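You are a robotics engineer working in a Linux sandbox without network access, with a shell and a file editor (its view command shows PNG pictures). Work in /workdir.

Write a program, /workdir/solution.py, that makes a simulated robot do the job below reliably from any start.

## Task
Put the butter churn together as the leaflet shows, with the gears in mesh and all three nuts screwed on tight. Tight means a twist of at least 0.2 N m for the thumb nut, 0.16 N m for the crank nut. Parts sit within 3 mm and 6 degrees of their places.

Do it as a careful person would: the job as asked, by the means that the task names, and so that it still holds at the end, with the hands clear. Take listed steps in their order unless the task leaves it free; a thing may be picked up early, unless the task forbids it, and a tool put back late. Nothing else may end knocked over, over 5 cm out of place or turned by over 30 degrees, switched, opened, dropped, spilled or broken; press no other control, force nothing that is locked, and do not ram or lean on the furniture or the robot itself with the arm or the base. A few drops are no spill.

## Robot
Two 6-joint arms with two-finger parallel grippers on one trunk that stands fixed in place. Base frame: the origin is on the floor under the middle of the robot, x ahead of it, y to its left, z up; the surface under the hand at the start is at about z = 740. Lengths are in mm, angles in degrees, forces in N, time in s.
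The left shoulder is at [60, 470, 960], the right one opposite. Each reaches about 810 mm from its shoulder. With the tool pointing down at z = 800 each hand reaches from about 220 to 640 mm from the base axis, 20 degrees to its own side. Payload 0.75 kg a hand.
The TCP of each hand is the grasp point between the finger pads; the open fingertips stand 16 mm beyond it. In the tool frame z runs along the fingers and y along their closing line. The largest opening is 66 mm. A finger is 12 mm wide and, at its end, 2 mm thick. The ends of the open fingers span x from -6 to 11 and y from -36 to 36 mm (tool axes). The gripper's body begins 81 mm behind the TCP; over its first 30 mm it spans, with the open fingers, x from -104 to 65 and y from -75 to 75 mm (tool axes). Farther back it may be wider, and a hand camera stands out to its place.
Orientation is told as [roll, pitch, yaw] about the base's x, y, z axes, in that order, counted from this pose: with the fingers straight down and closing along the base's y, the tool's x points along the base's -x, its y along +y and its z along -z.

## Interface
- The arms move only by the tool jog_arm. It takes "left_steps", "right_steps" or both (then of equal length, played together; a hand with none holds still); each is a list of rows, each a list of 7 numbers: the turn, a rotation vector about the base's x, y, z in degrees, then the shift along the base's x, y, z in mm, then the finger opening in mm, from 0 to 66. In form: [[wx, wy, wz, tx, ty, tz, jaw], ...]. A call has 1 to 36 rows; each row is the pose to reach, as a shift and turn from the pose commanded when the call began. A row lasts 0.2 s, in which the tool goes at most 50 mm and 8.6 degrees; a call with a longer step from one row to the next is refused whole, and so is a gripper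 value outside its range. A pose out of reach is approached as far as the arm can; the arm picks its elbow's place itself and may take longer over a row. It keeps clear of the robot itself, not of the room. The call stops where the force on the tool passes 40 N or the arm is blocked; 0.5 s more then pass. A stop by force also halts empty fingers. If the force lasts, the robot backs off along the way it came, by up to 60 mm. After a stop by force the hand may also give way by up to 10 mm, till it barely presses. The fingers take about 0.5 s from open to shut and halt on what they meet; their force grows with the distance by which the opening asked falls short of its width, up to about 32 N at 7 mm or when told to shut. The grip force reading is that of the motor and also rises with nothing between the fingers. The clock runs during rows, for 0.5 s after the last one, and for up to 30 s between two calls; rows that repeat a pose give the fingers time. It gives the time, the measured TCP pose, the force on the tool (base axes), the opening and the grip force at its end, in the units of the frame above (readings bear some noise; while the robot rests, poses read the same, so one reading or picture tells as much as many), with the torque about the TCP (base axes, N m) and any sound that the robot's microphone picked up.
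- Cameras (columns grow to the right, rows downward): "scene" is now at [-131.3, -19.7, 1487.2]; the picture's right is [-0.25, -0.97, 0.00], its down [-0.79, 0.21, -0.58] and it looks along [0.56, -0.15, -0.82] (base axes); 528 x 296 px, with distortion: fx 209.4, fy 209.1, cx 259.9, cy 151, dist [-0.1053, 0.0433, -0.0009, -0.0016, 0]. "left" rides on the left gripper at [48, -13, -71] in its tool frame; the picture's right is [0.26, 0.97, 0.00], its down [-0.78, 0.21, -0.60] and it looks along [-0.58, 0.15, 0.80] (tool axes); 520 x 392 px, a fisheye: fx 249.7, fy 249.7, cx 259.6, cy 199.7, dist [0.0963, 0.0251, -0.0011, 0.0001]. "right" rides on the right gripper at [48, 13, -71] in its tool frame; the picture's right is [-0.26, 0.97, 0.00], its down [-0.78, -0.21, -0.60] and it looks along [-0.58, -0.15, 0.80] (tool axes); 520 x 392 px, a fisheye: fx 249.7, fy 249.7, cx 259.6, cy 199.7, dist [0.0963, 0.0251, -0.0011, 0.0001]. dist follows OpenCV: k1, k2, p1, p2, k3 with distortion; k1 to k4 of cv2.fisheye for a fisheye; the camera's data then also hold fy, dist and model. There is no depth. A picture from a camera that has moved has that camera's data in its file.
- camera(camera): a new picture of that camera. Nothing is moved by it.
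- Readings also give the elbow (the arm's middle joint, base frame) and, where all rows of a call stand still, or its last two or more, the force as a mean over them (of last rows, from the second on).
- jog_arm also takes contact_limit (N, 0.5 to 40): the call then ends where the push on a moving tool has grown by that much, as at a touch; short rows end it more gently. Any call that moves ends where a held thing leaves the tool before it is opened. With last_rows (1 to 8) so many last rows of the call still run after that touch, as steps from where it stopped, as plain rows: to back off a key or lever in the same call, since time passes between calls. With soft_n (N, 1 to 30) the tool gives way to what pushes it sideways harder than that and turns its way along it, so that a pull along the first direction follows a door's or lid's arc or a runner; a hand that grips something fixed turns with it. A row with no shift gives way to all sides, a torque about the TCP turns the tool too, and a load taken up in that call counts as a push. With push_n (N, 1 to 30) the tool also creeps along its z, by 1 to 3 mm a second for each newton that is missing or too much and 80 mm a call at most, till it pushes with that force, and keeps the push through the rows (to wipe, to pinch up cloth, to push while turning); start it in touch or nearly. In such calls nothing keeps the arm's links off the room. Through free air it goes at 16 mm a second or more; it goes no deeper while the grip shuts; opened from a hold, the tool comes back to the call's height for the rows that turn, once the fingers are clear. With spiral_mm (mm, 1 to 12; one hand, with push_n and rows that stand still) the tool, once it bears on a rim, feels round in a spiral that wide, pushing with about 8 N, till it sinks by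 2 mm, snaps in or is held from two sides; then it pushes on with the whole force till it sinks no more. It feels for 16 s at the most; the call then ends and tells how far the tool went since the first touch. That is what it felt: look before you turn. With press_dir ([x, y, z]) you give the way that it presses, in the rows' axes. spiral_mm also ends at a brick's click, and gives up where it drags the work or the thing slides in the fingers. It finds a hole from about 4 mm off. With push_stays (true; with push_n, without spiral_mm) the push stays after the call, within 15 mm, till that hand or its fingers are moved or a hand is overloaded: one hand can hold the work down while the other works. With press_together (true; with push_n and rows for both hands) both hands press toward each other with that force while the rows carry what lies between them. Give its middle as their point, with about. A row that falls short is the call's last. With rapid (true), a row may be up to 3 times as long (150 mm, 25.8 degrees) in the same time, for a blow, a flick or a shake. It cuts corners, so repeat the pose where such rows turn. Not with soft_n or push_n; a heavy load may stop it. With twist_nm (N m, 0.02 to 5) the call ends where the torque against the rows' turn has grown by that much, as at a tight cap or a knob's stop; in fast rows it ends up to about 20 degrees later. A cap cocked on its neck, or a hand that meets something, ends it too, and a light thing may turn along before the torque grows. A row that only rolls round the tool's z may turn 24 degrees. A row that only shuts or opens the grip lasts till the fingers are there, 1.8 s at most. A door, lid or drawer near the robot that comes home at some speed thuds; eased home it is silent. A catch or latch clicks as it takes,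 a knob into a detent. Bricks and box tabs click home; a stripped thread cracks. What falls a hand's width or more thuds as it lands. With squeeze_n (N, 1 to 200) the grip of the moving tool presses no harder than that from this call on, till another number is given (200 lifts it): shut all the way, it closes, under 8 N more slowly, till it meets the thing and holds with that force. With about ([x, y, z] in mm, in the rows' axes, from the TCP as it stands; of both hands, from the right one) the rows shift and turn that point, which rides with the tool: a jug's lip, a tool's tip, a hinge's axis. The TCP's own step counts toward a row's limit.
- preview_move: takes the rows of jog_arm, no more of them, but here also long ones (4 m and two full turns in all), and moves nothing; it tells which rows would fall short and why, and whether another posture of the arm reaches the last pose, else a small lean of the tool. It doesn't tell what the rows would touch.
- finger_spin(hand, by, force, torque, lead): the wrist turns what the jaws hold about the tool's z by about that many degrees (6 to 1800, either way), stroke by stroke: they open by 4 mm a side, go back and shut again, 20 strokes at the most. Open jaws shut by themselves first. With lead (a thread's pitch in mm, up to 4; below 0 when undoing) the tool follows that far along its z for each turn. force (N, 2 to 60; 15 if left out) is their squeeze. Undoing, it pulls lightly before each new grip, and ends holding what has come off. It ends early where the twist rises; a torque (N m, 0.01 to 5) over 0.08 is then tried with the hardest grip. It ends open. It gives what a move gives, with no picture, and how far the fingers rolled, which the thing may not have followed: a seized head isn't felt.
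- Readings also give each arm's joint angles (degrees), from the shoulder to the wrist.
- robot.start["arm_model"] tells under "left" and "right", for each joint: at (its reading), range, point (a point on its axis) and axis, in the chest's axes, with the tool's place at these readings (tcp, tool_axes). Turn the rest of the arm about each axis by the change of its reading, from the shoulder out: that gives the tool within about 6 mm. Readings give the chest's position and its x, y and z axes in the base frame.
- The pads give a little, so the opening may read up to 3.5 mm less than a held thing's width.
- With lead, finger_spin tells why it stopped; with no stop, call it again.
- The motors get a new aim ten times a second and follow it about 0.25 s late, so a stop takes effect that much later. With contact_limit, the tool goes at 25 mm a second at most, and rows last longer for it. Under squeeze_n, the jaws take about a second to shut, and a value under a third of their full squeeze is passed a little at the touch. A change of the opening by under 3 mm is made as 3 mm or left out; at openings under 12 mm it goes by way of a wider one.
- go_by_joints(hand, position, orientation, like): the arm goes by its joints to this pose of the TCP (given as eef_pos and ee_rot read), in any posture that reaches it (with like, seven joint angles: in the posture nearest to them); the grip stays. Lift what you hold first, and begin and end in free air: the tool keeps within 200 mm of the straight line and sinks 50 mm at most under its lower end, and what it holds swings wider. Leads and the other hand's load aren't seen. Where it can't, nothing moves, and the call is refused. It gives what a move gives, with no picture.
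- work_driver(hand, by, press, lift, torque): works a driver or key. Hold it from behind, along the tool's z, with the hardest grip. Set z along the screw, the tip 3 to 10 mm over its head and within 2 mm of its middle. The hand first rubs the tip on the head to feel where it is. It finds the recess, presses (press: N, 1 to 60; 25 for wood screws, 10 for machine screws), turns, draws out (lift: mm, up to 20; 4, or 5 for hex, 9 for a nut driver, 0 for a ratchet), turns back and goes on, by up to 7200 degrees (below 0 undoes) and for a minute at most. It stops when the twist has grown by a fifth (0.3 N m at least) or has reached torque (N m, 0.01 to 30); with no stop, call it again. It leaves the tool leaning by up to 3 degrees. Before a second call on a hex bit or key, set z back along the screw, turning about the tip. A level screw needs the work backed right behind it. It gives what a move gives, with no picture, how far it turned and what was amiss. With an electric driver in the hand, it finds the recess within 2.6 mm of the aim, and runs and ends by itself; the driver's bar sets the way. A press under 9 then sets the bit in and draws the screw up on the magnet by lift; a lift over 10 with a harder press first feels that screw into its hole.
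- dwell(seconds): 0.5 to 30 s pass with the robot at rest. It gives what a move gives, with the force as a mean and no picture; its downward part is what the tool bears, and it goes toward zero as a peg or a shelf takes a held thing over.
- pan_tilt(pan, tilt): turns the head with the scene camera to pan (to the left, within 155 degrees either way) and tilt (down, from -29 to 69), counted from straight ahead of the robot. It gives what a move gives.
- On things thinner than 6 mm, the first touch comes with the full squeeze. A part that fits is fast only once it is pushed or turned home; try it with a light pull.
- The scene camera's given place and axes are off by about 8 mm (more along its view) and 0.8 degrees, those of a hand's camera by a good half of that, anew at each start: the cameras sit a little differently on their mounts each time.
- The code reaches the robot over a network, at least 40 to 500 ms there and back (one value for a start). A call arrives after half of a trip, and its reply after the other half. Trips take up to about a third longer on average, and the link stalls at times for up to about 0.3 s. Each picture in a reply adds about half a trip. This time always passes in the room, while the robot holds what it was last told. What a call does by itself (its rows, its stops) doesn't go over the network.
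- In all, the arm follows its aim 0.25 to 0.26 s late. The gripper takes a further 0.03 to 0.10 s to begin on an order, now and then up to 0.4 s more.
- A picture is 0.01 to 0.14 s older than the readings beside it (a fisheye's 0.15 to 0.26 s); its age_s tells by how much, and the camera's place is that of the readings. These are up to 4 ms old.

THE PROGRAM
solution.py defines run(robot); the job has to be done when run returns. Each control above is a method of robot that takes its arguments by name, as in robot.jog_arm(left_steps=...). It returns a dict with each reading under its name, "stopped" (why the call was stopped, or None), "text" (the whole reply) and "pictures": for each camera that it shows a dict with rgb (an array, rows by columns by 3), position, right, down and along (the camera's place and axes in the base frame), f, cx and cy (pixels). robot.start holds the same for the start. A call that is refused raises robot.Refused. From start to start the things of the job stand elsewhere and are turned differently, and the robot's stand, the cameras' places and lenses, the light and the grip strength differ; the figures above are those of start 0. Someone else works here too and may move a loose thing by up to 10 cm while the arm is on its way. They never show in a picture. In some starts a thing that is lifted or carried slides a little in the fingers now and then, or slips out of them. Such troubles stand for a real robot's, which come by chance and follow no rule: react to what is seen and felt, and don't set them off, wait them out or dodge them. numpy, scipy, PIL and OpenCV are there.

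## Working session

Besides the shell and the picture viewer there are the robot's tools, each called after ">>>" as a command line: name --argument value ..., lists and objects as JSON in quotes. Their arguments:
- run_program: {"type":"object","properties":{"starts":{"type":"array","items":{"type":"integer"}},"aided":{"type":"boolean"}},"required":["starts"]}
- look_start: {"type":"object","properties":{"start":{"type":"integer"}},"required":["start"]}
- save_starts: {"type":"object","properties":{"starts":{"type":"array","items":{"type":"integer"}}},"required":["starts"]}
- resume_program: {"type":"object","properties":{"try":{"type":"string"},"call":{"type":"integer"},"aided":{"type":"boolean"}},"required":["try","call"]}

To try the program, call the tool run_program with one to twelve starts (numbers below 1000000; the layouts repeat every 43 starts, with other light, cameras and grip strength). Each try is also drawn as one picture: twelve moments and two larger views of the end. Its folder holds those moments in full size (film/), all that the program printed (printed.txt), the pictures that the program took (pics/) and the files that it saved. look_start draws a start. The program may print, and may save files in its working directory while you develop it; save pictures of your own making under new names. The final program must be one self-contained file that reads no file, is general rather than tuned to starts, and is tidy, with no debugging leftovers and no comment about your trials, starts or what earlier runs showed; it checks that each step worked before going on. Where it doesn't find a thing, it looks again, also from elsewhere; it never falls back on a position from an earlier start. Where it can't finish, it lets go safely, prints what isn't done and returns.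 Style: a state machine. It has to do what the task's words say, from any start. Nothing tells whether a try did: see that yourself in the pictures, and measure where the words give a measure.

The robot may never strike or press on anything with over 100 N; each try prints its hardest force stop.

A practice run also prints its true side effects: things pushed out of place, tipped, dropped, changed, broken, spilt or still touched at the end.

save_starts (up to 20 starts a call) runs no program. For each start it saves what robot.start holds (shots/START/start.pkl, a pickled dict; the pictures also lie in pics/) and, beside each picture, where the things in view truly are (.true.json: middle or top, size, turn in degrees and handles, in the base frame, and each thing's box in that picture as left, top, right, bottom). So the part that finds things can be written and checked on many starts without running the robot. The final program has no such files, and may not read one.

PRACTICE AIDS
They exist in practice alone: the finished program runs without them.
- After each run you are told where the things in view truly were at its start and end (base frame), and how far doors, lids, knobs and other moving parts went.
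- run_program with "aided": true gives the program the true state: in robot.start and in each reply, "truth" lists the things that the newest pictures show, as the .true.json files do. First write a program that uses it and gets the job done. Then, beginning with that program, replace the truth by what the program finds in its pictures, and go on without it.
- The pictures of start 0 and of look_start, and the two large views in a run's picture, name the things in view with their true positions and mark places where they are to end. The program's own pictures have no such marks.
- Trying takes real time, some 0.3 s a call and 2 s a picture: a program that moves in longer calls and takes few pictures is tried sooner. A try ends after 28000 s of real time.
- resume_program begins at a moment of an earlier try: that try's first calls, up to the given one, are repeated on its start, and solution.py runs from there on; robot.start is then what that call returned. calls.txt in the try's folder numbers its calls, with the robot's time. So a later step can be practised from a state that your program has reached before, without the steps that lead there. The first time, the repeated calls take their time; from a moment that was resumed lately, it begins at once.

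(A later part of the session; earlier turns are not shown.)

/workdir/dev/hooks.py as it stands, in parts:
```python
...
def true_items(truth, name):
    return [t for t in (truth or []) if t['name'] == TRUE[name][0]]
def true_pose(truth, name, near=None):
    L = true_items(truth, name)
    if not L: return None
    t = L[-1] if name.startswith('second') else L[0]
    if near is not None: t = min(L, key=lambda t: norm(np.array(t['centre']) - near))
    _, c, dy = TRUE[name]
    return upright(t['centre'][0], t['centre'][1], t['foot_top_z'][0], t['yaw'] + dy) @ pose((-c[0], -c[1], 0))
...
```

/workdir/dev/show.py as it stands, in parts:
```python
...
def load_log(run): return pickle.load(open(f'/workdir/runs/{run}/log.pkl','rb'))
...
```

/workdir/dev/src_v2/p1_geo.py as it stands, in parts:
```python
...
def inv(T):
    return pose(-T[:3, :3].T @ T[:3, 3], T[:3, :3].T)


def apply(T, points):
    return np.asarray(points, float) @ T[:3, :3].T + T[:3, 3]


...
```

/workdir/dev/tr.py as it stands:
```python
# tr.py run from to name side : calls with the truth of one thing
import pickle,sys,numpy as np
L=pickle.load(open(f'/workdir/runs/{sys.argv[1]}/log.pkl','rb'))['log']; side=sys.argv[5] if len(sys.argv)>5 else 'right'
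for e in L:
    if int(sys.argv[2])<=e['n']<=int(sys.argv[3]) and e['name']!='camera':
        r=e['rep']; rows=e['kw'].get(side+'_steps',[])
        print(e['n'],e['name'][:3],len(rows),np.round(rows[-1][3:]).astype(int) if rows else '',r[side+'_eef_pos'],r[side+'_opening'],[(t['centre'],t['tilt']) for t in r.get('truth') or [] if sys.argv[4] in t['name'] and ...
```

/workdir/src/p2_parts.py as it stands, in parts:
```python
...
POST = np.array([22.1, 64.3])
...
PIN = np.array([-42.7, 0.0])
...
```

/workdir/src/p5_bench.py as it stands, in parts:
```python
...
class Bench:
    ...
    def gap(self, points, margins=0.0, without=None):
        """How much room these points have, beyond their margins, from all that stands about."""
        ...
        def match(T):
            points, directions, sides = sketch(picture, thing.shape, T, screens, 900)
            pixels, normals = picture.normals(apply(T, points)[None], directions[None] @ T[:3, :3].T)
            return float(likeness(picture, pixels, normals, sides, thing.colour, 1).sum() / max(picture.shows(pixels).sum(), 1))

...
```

```bash
cd /workdir/dev; sed -n '/put_on large gear/,/inspect large/p' ../runs/031_start14/out.txt | grep -v -E "see large gear\*|settle" | cut -c1-118 | awk 'NR<=22 || NR>=50' | head -60; python3 tr.py 031_start14 505 560 "gear" | cut -c1-150 | awk 'NR%6==0'
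```

```text
== 493 put_on large gear t=927.9 real=1536
  seat (-42.7,1.1,140.7 yaw 41.6 tilt 0.0) held [ -2.8  -0.3 -28.9  -0.7  -0.6 -40.6]
  497 see bridge 0.79/103/2.26 by [ 0.6  2.1 -2.8  0.2 -0.   0.1] err [ 2.2 -0.7 -2.7] -0.4
  501 see bridge 0.83/117/2.21 by [ 2.  -5.3  0.4 -0.1 -0.3 -0.2] err [ 3.2 -6.2 -2.2] -0.6
  505 see bridge 0.81/99/2.06 by [ 0.   1.4 -0.9  0.  -0.   0.1] err [ 3.5 -4.9 -3.2] -0.4
  506 dip [ -0.1   1.3 -12.4] gap [ -1.2  -2.  -41.4   0.5   0.1   0.3] F [-3. -8.  5.] []
  507 see bridge 0.80/101/2.15 by [-0.5  0.4  0.6  0.  -0.1 -0.1] err [ 3.1 -4.4 -2.6] -0.6
  508 peck [-1.2 -1.1 -0. ] gap [  1.9  -1.4 -34.3   1.1  -0.9   0.2] F [-1. -1.  2.] []
  509 peck [ 1.6 -1.1 -0. ] gap [ -0.2   0.3 -40.6   1.   -0.2  -0. ] F [-2. -3.  8.] []
  510 peck [-0.2  0.2 -0. ] gap [ -0.2   0.2 -40.6   0.7  -0.2  -3.1] F [-4. -8.  8.] []
  511 see bridge 0.83/104/2.24 by [-0.  -0.2 -0.1  0.  -0.1 -0. ] err [ 3.  -4.6 -2.7] -0.6
  512 peck [ 0.2  0.5 -0. ] gap [ -0.2  -0.2 -40.6   0.8  -0.5   2.6] F [-3. -8.  7.] []
  513 peck [-0.9 -0.3 -0. ] gap [ -0.2   0.1 -40.6   0.7  -0.7  -5.7] F [-2. -7.  8.] []
  514 peck [ 0.7 -0.4 -0. ] gap [  0.3   1.2 -40.7   1.5  -0.8   5.8] F [-5. -9.  7.] []
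  515 see bridge 0.76/108/1.94 by [-0.4  1.7  0.4  0.  -0.1  0.1] err [ 2.9 -2.8 -2.3] -0.5
  516 peck [-0.1  3.4 -0. ] gap [ -1.7  -1.9 -40.    0.1  -0.5   0.4] F [-2. -7.  5.] []
  517 peck [-1.9 -2.6 -0. ] gap [  2.1   0.8 -35.1   1.   -1.5   0. ] F [-2. -1.  1.] []
  518 peck [ 3.   1.1 -0. ] gap [ -1.3   1.6 -40.2   0.7  -0.5  -3.1] F [-1. -2.  9.] []
  519 see bridge 0.81/100/2.25 by [ 0.4 -1.9 -0.3 -0.  -0.   0. ] err [ 3.  -4.7 -2.6] -0.4
  520 peck [-2.3  0.5 -0. ] gap [  2.2  -1.  -32.8   1.7  -1.9   2.7] F [-3. -6.  0.] []
  521 slide  gap [  2.3  -0.9 -22.1   1.2  -1.8   2.8] F [0. 2. 3.] []
  522 slide  gap [  2.4  -1.9 -14.    0.5  -1.5   2.8] F [-0.  5.  8.] []
  553 slide  gap [  2.1   0.  -17.3   1.7  -1.3   2.6] F [-1.  1.  1.] []
  554 slide  gap [ 2.2  0.  -8.8  1.7 -1.3  2.5] F [-2.  0.  2.] []
  555 dip [  0.   0. -12.] gap [ 2.2 -0.  -4.8  1.7 -1.3  2.6] F [-4. -7. 10.] []
  556 peck [ 1.  -0.1 -0. ] gap [ 2.   0.3 -4.8  1.8 -1.4 -5.8] F [-5. -9. 10.] []
  557 peck [ 2.5 -0.3 -0. ] gap [ 1.7  0.2 -4.7  1.8 -0.5  5.3] F [-3. -4. 10.] []
  558 see bridge 0.68/130/1.56 by [ 1.7 -1.  -0.7 -0.   0.  -0.2] err [ 3.1 -4.3 -2.7] -0.7
  559 peck [ 2.2  0.2 -0. ] gap [ 2.9 -1.2 -5.3  1.6  0.5  0.1] F [-6. -9. 11.] []
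  560 peck [ 1.8 -2.1 -0. ] gap [ 3.  -0.9 -5.4  2.2  0.8 -0.4] F [-7. -9. 11.] []
  561 peck [ 3.7 -0.2 -0. ] gap [ 2.8 -1.1 -5.4  2.1  1.2 -3.3] F [-4. -3. 10.] []
  562 see bridge 0.76/136/1.75 by [-1.   0.4  1.  -0.3  0.  -0.1] err [ 2.2 -3.8 -1.8] -0.8
  563 peck [ 0.2  0.1 -0. ] gap [ 1.8 -0.8 -4.3  1.4  1.8  2.6] F [-5. -2. 14.] []
  564 peck [ 2.1 -2.1 -0. ] gap [ 1.8 -0.5 -4.4  1.9  1.6 -6.2] F [-6. -4. 12.] []
  565 peck [ 2.   1.2 -0. ] gap [ 1.6 -0.7 -4.3  1.8  2.6  5.8] F [ -9. -10.  12.] []
  566 see bridge 0.80/138/1.78 by [-1.1  1.2  1.6 -0.2 -0.2  0.2] err [ 1.3 -2.4 -0.1] -0.6
  567 peck [-0.9 -0.5 -0. ] gap [ 0.8  0.4 -3.   1.5  1.5  0.2] F [-8. -7. 11.] []
  568 peck [ 2.5 -0.  -0. ] gap [ 0.7  0.5 -3.1  1.7  1.7 -0.1] F [-10. -10.  11.] []
  569 peck [-0.5  2.  -0. ] gap [ 0.7  0.4 -2.9  1.9  1.4 -3.1] F [-10. -13.  12.] []
== 572 inspect large gear t=1090.8 real=1690
513 jog 11 [-1  0  0  0] [248.3, -23.2, 948.2] 22.9 [([291.0, -39.0, 890.0], 1), ([251.0, -33.0, 931.0], 2)]  
521 jog 5 [  0  -1 -13   0] [246.5, -22.3, 929.7] 22.6 [([291.0, -39.0, 890.0], 1), ([249.0, -31.0, 912.0], 2)]  
528 jog 11 [ 3 -2  0  0] [245.3, -21.4, 912.3] 22.6 [([291.0, -38.0, 890.0], 1), ([249.0, -31.0, 895.0], 1)]  
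535 jog 12 [ 1  1 70  0] [258.1, -27.6, 957.3] 22.6 [([290.0, -39.0, 890.0], 0), ([261.0, -37.0, 941.0], 2)]  
543 jog 5 [ -1   1 -26   0] [247.5, -19.6, 957.7] 22.6 [([290.0, -39.0, 890.0], 0), ([251.0, -29.0, 940.0], 1)]  
552 jog 11 [0 2 0 0] [246.6, -21.0, 936.7] 22.6 [([290.0, -39.0, 890.0], 0), ([249.0, -31.0, 920.0], 2)]  
559 jog 11 [2 0 0 0] [245.9, -20.9, 912.0] 22.6 [([291.0, -38.0, 890.0], 0), ([249.0, -31.0, 895.0], 1)]  
```

```bash
cd /workdir/dev; sed -n '/put_on first thumb/,/resume first/p' ../runs/031_start18/out.txt | cut -c1-130 | tail -32;  python3 tr.py 031_start18 296 306 "thumb" | cut -c1-150
```

```text
  263 see first thumb nut* 0.82/118/2.12 by [-0.6 -0.3  0.3 -2.3  2.5 -0.1] err [ 1.  -1.8  1.8]
  263 see bridge 0.86/244/1.90 by [-0.2  0.3 -0.   0.  -0.5  0.1] err [ 0.8 -1.5  1.7] -0.4
  264 dip [ -0.4   0.1 -10.8] gap [ 0.1  1.3 -7.8  1.  -1.   0.1] F [ -6. -10.   6.] []
  265 see first thumb nut* 0.79/117/2.14 by [-0.6 -0.2 -0.  -3.2  3.1 -0.1] err [ 0.5 -2.   1.1]
  265 see bridge 0.86/239/1.92 by [ 0.9 -0.5 -0.3 -0.1 -0.3  0.3] err [ 1.7 -1.1  1.4] -0.1
  266 peck [ 1.1  0.6 -0. ] gap [-0.9 -3.  -8.4  0.1  0.9  0.5] F [-3. -4.  5.] []
  267 see first thumb nut* 0.82/117/2.15 by [-0.6 -0.2 -0.1 -3.1  3.2 -0.1] err [ 0.8 -2.2  1.8]
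  267 see bridge 0.85/246/1.91 by [ 0.1  0.1  0.1  0.  -0.6  0. ] err [ 1.8 -2.   1.6] -0.1
  268 peck [-0.6 -2.4 -0. ] gap [ 0.4  0.8 -7.6  1.2  0.2  0.5] F [-5. -8.  6.] []
  269 see first thumb nut* 0.84/118/2.24 by [-0.5 -0.2  0.1 -3.2  3.  -0.1] err [ 0.6 -1.9  1.2]
  269 see bridge 0.80/241/1.87 by [ 0.1 -0.1  0.1 -0.  -0.4  0.6] err [ 1.9 -1.3  1.7] -0.5
  270 peck [ 0.9  0.6 -0. ] gap [-0.5 -1.4 -8.4  0.4  0.8  1.1] F [-2. -5.  6.] []
  271 see first thumb nut* 0.87/118/2.21 by [-0.5 -0.3  0.1 -3.3  3.1 -0.1] err [ 1.3 -1.8  1.9]
  271 see bridge 0.81/241/1.86 by [ 0.   0.   0.2  0.1 -0.5 -0.2] err [ 1.9 -1.3  1.8] -0.7
  272 peck [-0.6 -1.1 -0. ] gap [ 0.2  0.9 -7.7  1.   0.6  0.7] F [-4. -5.  5.] []
  273 see first thumb nut* 0.86/118/2.26 by [-0.4 -0.2 -0.  -3.   2.9 -0.1] err [ 1.2 -1.9  1.2]
  273 see bridge 0.81/242/1.90 by [ 0.5 -0.  -0.  -0.1 -0.3  0.4] err [ 1.4 -1.4  1.8] -0.3
  274 peck [ 1.   0.7 -0. ] gap [ 0.8  0.8 -7.5  0.7  0.6  1.1] F [-5. -9.  7.] []
  275 see first thumb nut* 0.86/118/2.21 by [-0.5 -0.2 -0.  -3.   3.1 -0.1] err [ 0.7 -2.   1.3]
  275 see bridge 0.77/239/1.83 by [ 0.1  0.3 -0.1  0.1 -0.5  0.2] err [ 1.6 -1.1  1.7] -0.2
  276 !! stopped in row 11 (right hand): the force on the tool passed its limit at 40 N (the readings are from after the stop); th
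  276 peck [ 0.8  1.  -0. ] gap [ 0.5  1.4 -7.9  1.2  0.6  1.2] F [ 0.  0. -0.] ['stopped in row 11 (right hand): the force on the
  277 see first thumb nut* 0.81/118/2.16 by [-0.5 -0.2 -0.  -2.8  3.1 -0.1] err [ 1.2 -2.3  1.4]
  277 see bridge 0.82/240/1.89 by [ 0.4 -0.3  0.   0.1 -0.5 -0. ] err [ 1.9 -1.4  1.8] -0.2
  278 roll 244 j5 157 twist -0.160 dz -0.42 open 26.2 
== 278 screw first thumb nut t=494.0 real=1293
  288 settle 8 UNSETTLED [ 1.6 -3.2 -9.5  1.9 -4.   0.3]
screw: the fingers do not stay around the first thumb nut
== 288 recover first thumb nut t=509.3 real=1298
  289 slide  gap  F [ 1.  0. -3.] []
  290 slide  gap  F [ 2.  4. -3.] []
== 290 resume first thumb nut t=512.6 real=1299
296 jog 6 [ -1  -1 -37  40] [303.9, -109.5, 911.1] 40.0 [([593.0, -308.0, 753.0], 0), ([304.0, -109.0, 895.0], 0)]  
297 jog 2 [ 3  1  7 40] [304.0, -110.6, 910.4] 40.0 [([593.0, -308.0, 753.0], 0), ([304.0, -109.0, 895.0], 0)]  
298 jog 3 [ 0  0  0 40] [304.0, -110.5, 910.5] 40.0 [([593.0, -308.0, 753.0], 0), ([304.0, -109.0, 895.0], 0)]  
299 jog 9 [ 0  0  0 40] [304.4, -108.9, 910.5] 40.0 [([593.0, -308.0, 753.0], 0), ([304.0, -109.0, 895.0], 0)]  
300 jog 2 [ 0  0 -8 40] [304.8, -108.7, 909.7] 40.0 [([593.0, -308.0, 753.0], 0), ([304.0, -109.0, 895.0], 0)]  
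301 jog 2 [-1  0 -2 40] [304.3, -109.1, 906.9] 40.0 [([593.0, -308.0, 753.0], 0), ([304.0, -109.0, 895.0], 0)]  
302 jog 3 [0 0 0 0] [303.8, -108.9, 906.5] 27.0 [([593.0, -308.0, 753.0], 0), ([304.0, -109.0, 895.0], 0)]  
303 jog 20 [0 0 0 0] [304.1, -109.1, 905.6] 27.0 [([593.0, -308.0, 753.0], 0), ([304.0, -109.0, 894.0], 0)]  
304 jog 2 [1 0 4 0] [304.1, -109.1, 905.6] 27.0 [([593.0, -308.0, 753.0], 0), ([304.0, -109.0, 894.0], 0)]  
305 jog 3 [ 0  0  0 40] [304.5, -109.5, 905.7] 40.0 [([593.0, -308.0, 753.0], 0), ([304.0, -109.0, 894.0], 0)]  
306 jog 15 [ 0  0  0 40] [304.3, -109.4, 905.9] 40.0 [([593.0, -308.0, 753.0], 0), ([304.0, -109.0, 894.0], 0)]  
```

```bash
cd /workdir/dev; cat > t_thread.py <<'E'
from show import *
import re,glob,sys
exec(open('hooks.py').read())
for d in sorted(sum([glob.glob(f'/workdir/runs/{r}_start*') for r in sys.argv[1:]],[])):
    run=os.path.basename(d); txt=open(d+'/out.txt').read().split('\n'); L=None; cur=None
    for i,l in enumerate(txt):
        m=re.match(r'== (\d+) put_on (.*nut) t=',l)
        if m: cur=m.group(2); npk=0; held=txt[i+1].split('held')[-1]; continue
        if l.startswith('=='): cur=None
        if cur and ' peck ' in l: npk+=1
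        if cur and (' peck ' in l or ' dip ' in l): gap=re.search(r'gap \[(.*?)\]',l).group(1); F=re.search(r'F \[(.*?)\]',l).group(1)
        m=re.match(r'\s+(\d+) roll (\d+) j5 (\S+) twist (\S+) dz (\S+)',l)
        if cur and m:
            L=L or {e['n']:e for e in load_log(run)['log']}; n=int(m.group(1)); o=[]
            for k in (n-1,n):
                tr=L[k]['rep']['truth']; nut=max(true_items(tr,cur),key=lambda t:t['centre'][2]); br=true_pose(tr,'bridge')
                if br is None: continue
                p=apply(inv(br),nut['centre']); tgt=np.r_[PIN,0] if 'crank' in cur else np.r_[POST[0],np.sign(p[1])*POST[1],0]
                o.append(f"{np.round((p-tgt)[:2],1)} z{nut['centre'][2]:.0f} t{nut['tilt']}")
            print(run[:3],run[9:],cur[:3],n,f'pk{npk} gap',' '.join(gap.split()[:3]),'Fz',F.split()[2],'roll',m.group(2),'tw',m.group(4),'dz',m.group(5),'|',' '.join(o),'NO' if 'not take' in txt[i+1] else '')
E
python3 t_thread.py 031 028 | cut -c1-140
```

```text
028 0 fir 262 pk0 gap -0.9 -0. -7.4 Fz 8. roll 240 tw -0.130 dz -1.97 | [0.4 0.4] z895 t0 [0.4 0.4] z895 t0 
028 0 sec 355 pk0 gap -0.1 -0.5 -7.3 Fz 4. roll 303 tw -0.103 dz -1.70 | [-0.5  0.1] z895 t0 [-0.5  0.1] z894 t0 
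028 10 fir 270 pk4 gap -0.7 -1.3 -8.4 Fz 10. roll 234 tw -0.071 dz -2.04 | [2.1 1.9] z896 t1 [0.3 0.6] z895 t0 
028 10 sec 369 pk0 gap -0.2 0.5 -6.7 Fz 5. roll 265 tw -0.082 dz -1.63 | [-0.8  0.4] z895 t0 [0.2 0.5] z895 t0 
028 11 fir 284 pk0 gap -0.5 -0.2 -7.3 Fz 11. roll 248 tw -0.179 dz -1.18 | [-0.7  0.9] z895 t0 [-0.7  0.9] z895 t0 
028 11 sec 379 pk3 gap 0.4 0.3 -6.2 Fz 7. roll 304 tw -0.130 dz -2.30 | [-0.5  0.1] z895 t0 [-0.5  0.1] z894 t0 
028 11 cra 587 pk7 gap -0.5 1.2 -1.8 Fz 1. roll 257 tw -0.114 dz -3.10 | [-26.6  16.9] z976 t6 [-25.7  18. ] z973 t4 
028 12 fir 268 pk2 gap 0.2 0.4 -7.6 Fz 8. roll 242 tw -0.140 dz -1.44 | [0.3 0.9] z895 t0 [0.3 0.9] z895 t0 
028 12 sec 375 pk1 gap 0.4 -0.6 -7.2 Fz 4. roll 296 tw -0.173 dz -2.73 | [-0.4 -0.6] z895 t0 [-0.4 -0.6] z894 t0 
028 12 cra 587 pk7 gap -0.6 0.3 1.9 Fz -0. roll 270 tw -0.130 dz -2.53 | [-24.  12.] z967 t10 [-21.9  10.2] z964 t6 
028 2 fir 262 pk0 gap -0.1 0.7 -7.4 Fz 9. roll 239 tw -0.169 dz -1.73 | [ 0.4 -0.4] z895 t0 [ 0.4 -0.4] z895 t0 
028 3 fir 262 pk0 gap -0.4 0.8 -7.8 Fz 13. roll 244 tw -0.110 dz -1.80 | [1.1 0.3] z895 t0 [1.1 0.3] z895 t0 
028 3 sec 355 pk1 gap -0.9 -0.5 -7.8 Fz 2. roll 303 tw -0.095 dz -1.80 | [1.  1.7] z896 t2 [-0.8  0.4] z895 t0 
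028 3 cra 607 pk7 gap -1.1 -0.4 -6.3 Fz 1. roll 313 tw -0.079 dz -2.80 | [-21.  -12.6] z963 t11 [-22.  -12.7] z961 t10 
028 4 fir 310 pk6 gap -0.4 -1.7 -7.7 Fz 7. roll 241 tw -0.123 dz -2.35 | [-1.3  2.6] z896 t0 [-0.1  0.7] z895 t0 
028 4 sec 438 pk2 gap 1.2 -0.4 -7.1 Fz 3. roll 302 tw -0.120 dz -2.84 | [-0.7  0. ] z895 t0 [-0.7  0. ] z894 t0 
028 4 cra 659 pk0 gap 1.8 -0.7 -5.8 Fz 8. roll 223 tw -0.109 dz -2.17 | [-0.5 -0.1] z926 t0 [-0.5 -0.1] z925 t0 
028 5 fir 275 pk7 gap 1.3 -0.6 -7.5 Fz 4. roll 242 tw -0.103 dz -2.38 | [-0.1  0.7] z896 t0 [-0.1  0.7] z895 t0 
028 5 sec 377 pk4 gap -0.3 -0.9 -7. Fz 3. roll 305 tw -0.109 dz -1.47 | [-1.8  0.9] z895 t0 [-1.8  0.9] z894 t0 
028 5 cra 592 pk0 gap -0.2 0.7 -5.7 Fz 4. roll 211 tw -0.130 dz -1.37 | [ 0.5 -0.5] z926 t0 [ 0.5 -0.5] z925 t0 
028 6 fir 281 pk6 gap -1.1 1.4 -7.3 Fz 6. roll 246 tw -0.121 dz -2.15 | [ 0.  -0.1] z895 t0 [ 0.  -0.1] z895 t0 
028 6 sec 379 pk2 gap 0.7 0.9 -6.4 Fz 3. roll 303 tw -0.111 dz -2.99 | [-1.2 -2.8] z896 t1 [-0.2 -0.7] z894 t0 
028 6 cra 670 pk0 gap 1. -0.7 -5.2 Fz 5. roll 240 tw -0.151 dz -2.02 | [ 0.7 -0.1] z926 t0 [ 0.7 -0.1] z925 t0 
028 8 fir 281 pk0 gap 0.2 0.5 -7.6 Fz 10. roll 246 tw -0.075 dz -2.22 | [-0.1  0.7] z895 t0 [-0.1  0.7] z895 t0 
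028 8 sec 443 pk5 gap -0.3 -1.2 -6.8 Fz 3. roll 306 tw -0.082 dz -2.05 | [-0.7 -0.3] z895 t0 [-0.7 -0.3] z894 t0 
028 8 cra 728 pk0 gap 0.5 0.6 -6.6 Fz 7. roll 273 tw -0.139 dz -3.65 | [ 0.  -0.3] z926 t0 [ 0.  -0.3] z925 t0 
028 9 fir 258 pk0 gap -0.1 -0.5 -7.3 Fz 10. roll 244 tw -0.150 dz -1.83 | [0.1 0.2] z895 t0 [0.1 0.2] z895 t0 
028 9 sec 366 pk1 gap -0.5 -1.1 -7.5 Fz 3. roll 301 tw -0.182 dz -2.33 | [-0.7 -0.3] z895 t0 [-0.7 -0.3] z894 t0 
028 9 cra 568 pk7 gap 0.1 1.4 1.8 Fz 0. roll 320 tw -0.127 dz -2.75 | [-17.7  -8.1] z980 t3 [-17.8  -7.1] z977 t3 
031 13 fir 300 pk0 gap 0. -0.4 -7.1 Fz 7. roll 243 tw -0.106 dz -2.29 | [-0.1 -0.7] z895 t0 [-0.1 -0.7] z895 t0 
031 13 sec 481 pk4 gap 0.6 1.5 -7. Fz 6. roll 300 tw -0.104 dz 0.02 | [-0.3 -3.6] z896 t1 [-5.8  0.8] z896 t3 NO
031 14 fir 270 pk0 gap -0.5 0.2 -7.4 Fz 7. roll 247 tw -0.152 dz -2.56 | [ 1.4 -0.3] z895 t0 [ 1.4 -0.3] z895 t0 
031 14 sec 371 pk4 gap 0.9 0.5 -6.4 Fz 0. roll 306 tw -0.121 dz -1.77 | [-0.7 -0.6] z895 t0 [-0.7 -0.6] z894 t0 
031 14 cra 645 pk2 gap 0.6 -0.9 -5.4 Fz 4. roll 233 tw -0.135 dz -1.09 | [ 0.3 -0.6] z926 t0 [ 0.3 -0.6] z925 t0 
031 15 fir 287 pk3 gap 0.6 -0.3 -8.2 Fz 9. roll 252 tw -0.162 dz -2.62 | [-2.   0.8] z896 t1 [ 0.  -0.1] z895 t0 
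031 15 sec 416 pk1 gap 0.6 0.3 -7.7 Fz 6. roll 310 tw -0.116 dz -4.60 | [-0.2 -0.7] z895 t0 [-0.2 -0.7] z894 t0 
031 15 cra 632 pk0 gap 1. -0.9 -6.5 Fz 4. roll 232 tw -0.111 dz -1.61 | [0.7 0.4] z926 t0 [0.7 0.4] z925 t0 
031 16 fir 282 pk0 gap -0.6 -0.2 -7.3 Fz 5. roll 235 tw -0.134 dz -0.92 | [0.1 0.2] z895 t0 [0.1 0.2] z895 t0 
031 16 sec 381 pk2 gap -1.1 0.1 -6.3 Fz 1. roll 293 tw -0.080 dz -0.42 | [1.2 0.5] z896 t1 [ 7.7 -2.3] z896 t2 NO
031 16 sec 408 pk6 gap -0.3 0.3 -5.7 Fz 2. roll 293 tw -0.104 dz -2.06 | [2.1 0.6] z896 t0 [-0.8  0.1] z895 t0 
031 17 fir 275 pk0 gap -0.6 -0.3 -7.6 Fz 8. roll 238 tw -0.119 dz -1.46 | [-0.4 -0.2] z895 t0 [-0.4 -0.2] z895 t0 
031 17 sec 399 pk1 gap 1.1 -0.1 -7.5 Fz 2. roll 297 tw -0.112 dz -1.92 | [-0.8  0.1] z895 t0 [-0.8  0.1] z894 t0 
031 17 cra 609 pk0 gap -0.1 0.6 -7.1 Fz 4. roll 269 tw -0.152 dz -1.83 | [ 0.3 -0.6] z926 t0 [ 0.3 -0.6] z925 t0 
031 18 fir 278 pk6 gap 0.5 1.4 -7.9 Fz -0. roll 244 tw -0.160 dz -0.42 | [ 0.6 -0.1] z895 t0 [ 0.6 -0.1] z895 t0 
031 18 sec 389 pk2 gap -0.3 -0.8 -7.4 Fz 4. roll 298 tw -0.124 dz -2.48 | [1.2 1.5] z896 t1 [-0.6 -0.7] z894 t0 
031 18 cra 592 pk0 gap -0.1 -0.6 -6.2 Fz 3. roll 321 tw -0.133 dz -2.59 | [0.5 0.6] z926 t0 [ 0.6 -0.4] z925 t0 
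031 19 fir 354 pk3 gap 1. 0.2 -8.8 Fz 6. roll 238 tw -0.100 dz 0.21 | [-3.   0.7] z896 t1 [-2.7  5.8] z896 t4 NO
031 19 fir 373 pk2 gap -0.4 -1. -8.3 Fz 6. roll 229 tw -0.133 dz 0.16 | [-2.1  1.9] z896 t1 [-0.7  6.1] z896 t5 NO
031 19 fir 390 pk1 gap -0.4 -1. -8.5 Fz 5. roll 227 tw -0.131 dz -2.33 | [-1.1  2. ] z896 t2 [1.1 0.3] z895 t0 
031 19 sec 606 pk5 gap -0.5 0.2 -7.9 Fz 2. roll 304 tw -0.198 dz -4.99 | [2.  1.8] z896 t1 [10.1 -5. ] z892 t4 
031 43 fir 275 pk3 gap 1.1 0.4 -8.3 Fz 9. roll 246 tw -0.097 dz -2.68 | [-2.7 -0.2] z896 t1 [0.3 0.9] z895 t0 
031 43 sec 363 pk0 gap 0.9 -0.6 -6.8 Fz 2. roll 304 tw -0.128 dz -2.80 | [-0.4 -0.6] z895 t0 [-0.4 -0.6] z894 t0 
031 43 cra 572 pk1 gap 0.7 -0.8 -5.2 Fz 8. roll 217 tw -0.143 dz -1.34 | [0.6 0.3] z926 t0 [0.6 0.3] z925 t0 
031 44 fir 290 pk4 gap 0.1 1.2 -7.9 Fz 6. roll 254 tw -0.117 dz -2.08 | [-0.5 -0.7] z895 t0 [-0.5 -0.7] z895 t0 
031 44 sec 465 pk5 gap 0.7 0.1 -5.2 Fz 6. roll 304 tw -0.155 dz -2.35 | [-0.4 -0.9] z895 t0 [-0.4 -0.9] z894 t0 
031 44 cra 693 pk1 gap 1.1 -0. -4.8 Fz 5. roll 269 tw -0.127 dz -2.15 | [-0.5 -0.1] z926 t0 [-0.5 -0.1] z925 t0 
031 46 fir 280 pk0 gap -1. -0.5 -7.1 Fz 7. roll 238 tw -0.089 dz -1.30 | [1.1 0.3] z895 t0 [1.1 0.3] z895 t0 
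031 49 fir 273 pk1 gap -0.7 -0.8 -7.4 Fz 8. roll 250 tw -0.156 dz -1.52 | [ 0.  -0.1] z895 t0 [ 0.  -0.1] z895 t0 
031 49 sec 365 pk2 gap 0.7 -0.8 -6.7 Fz 2. roll 305 tw -0.098 dz -2.23 | [-0.3 -0.2] z895 t0 [-0.3 -0.2] z894 t0 
031 49 cra 583 pk0 gap 0.1 0.6 -6.6 Fz 11. roll 266 tw -0.136 dz -2.32 | [-0.3 -0.2] z926 t0 [-0.3 -0.2] z925 t0 
031 53 fir 259 pk0 gap -0.6 -0.6 -7.1 Fz 7. roll 244 tw -0.104 dz -1.67 | [0.1 0.2] z895 t0 [0.1 0.2] z895 t0 
031 53 sec 364 pk0 gap -0.5 -1.2 -6. Fz 4. roll 299 tw -0.108 dz -1.79 | [-0.7 -0.3] z895 t0 [-0.7 -0.3] z894 t0 
031 53 cra 588 pk1 gap 0.2 -0.5 -6.4 Fz 5. roll 263 tw -0.098 dz -2.19 | [-0.7 -0.2] z926 t0 [-0.7 -0.2] z925 t0 
```

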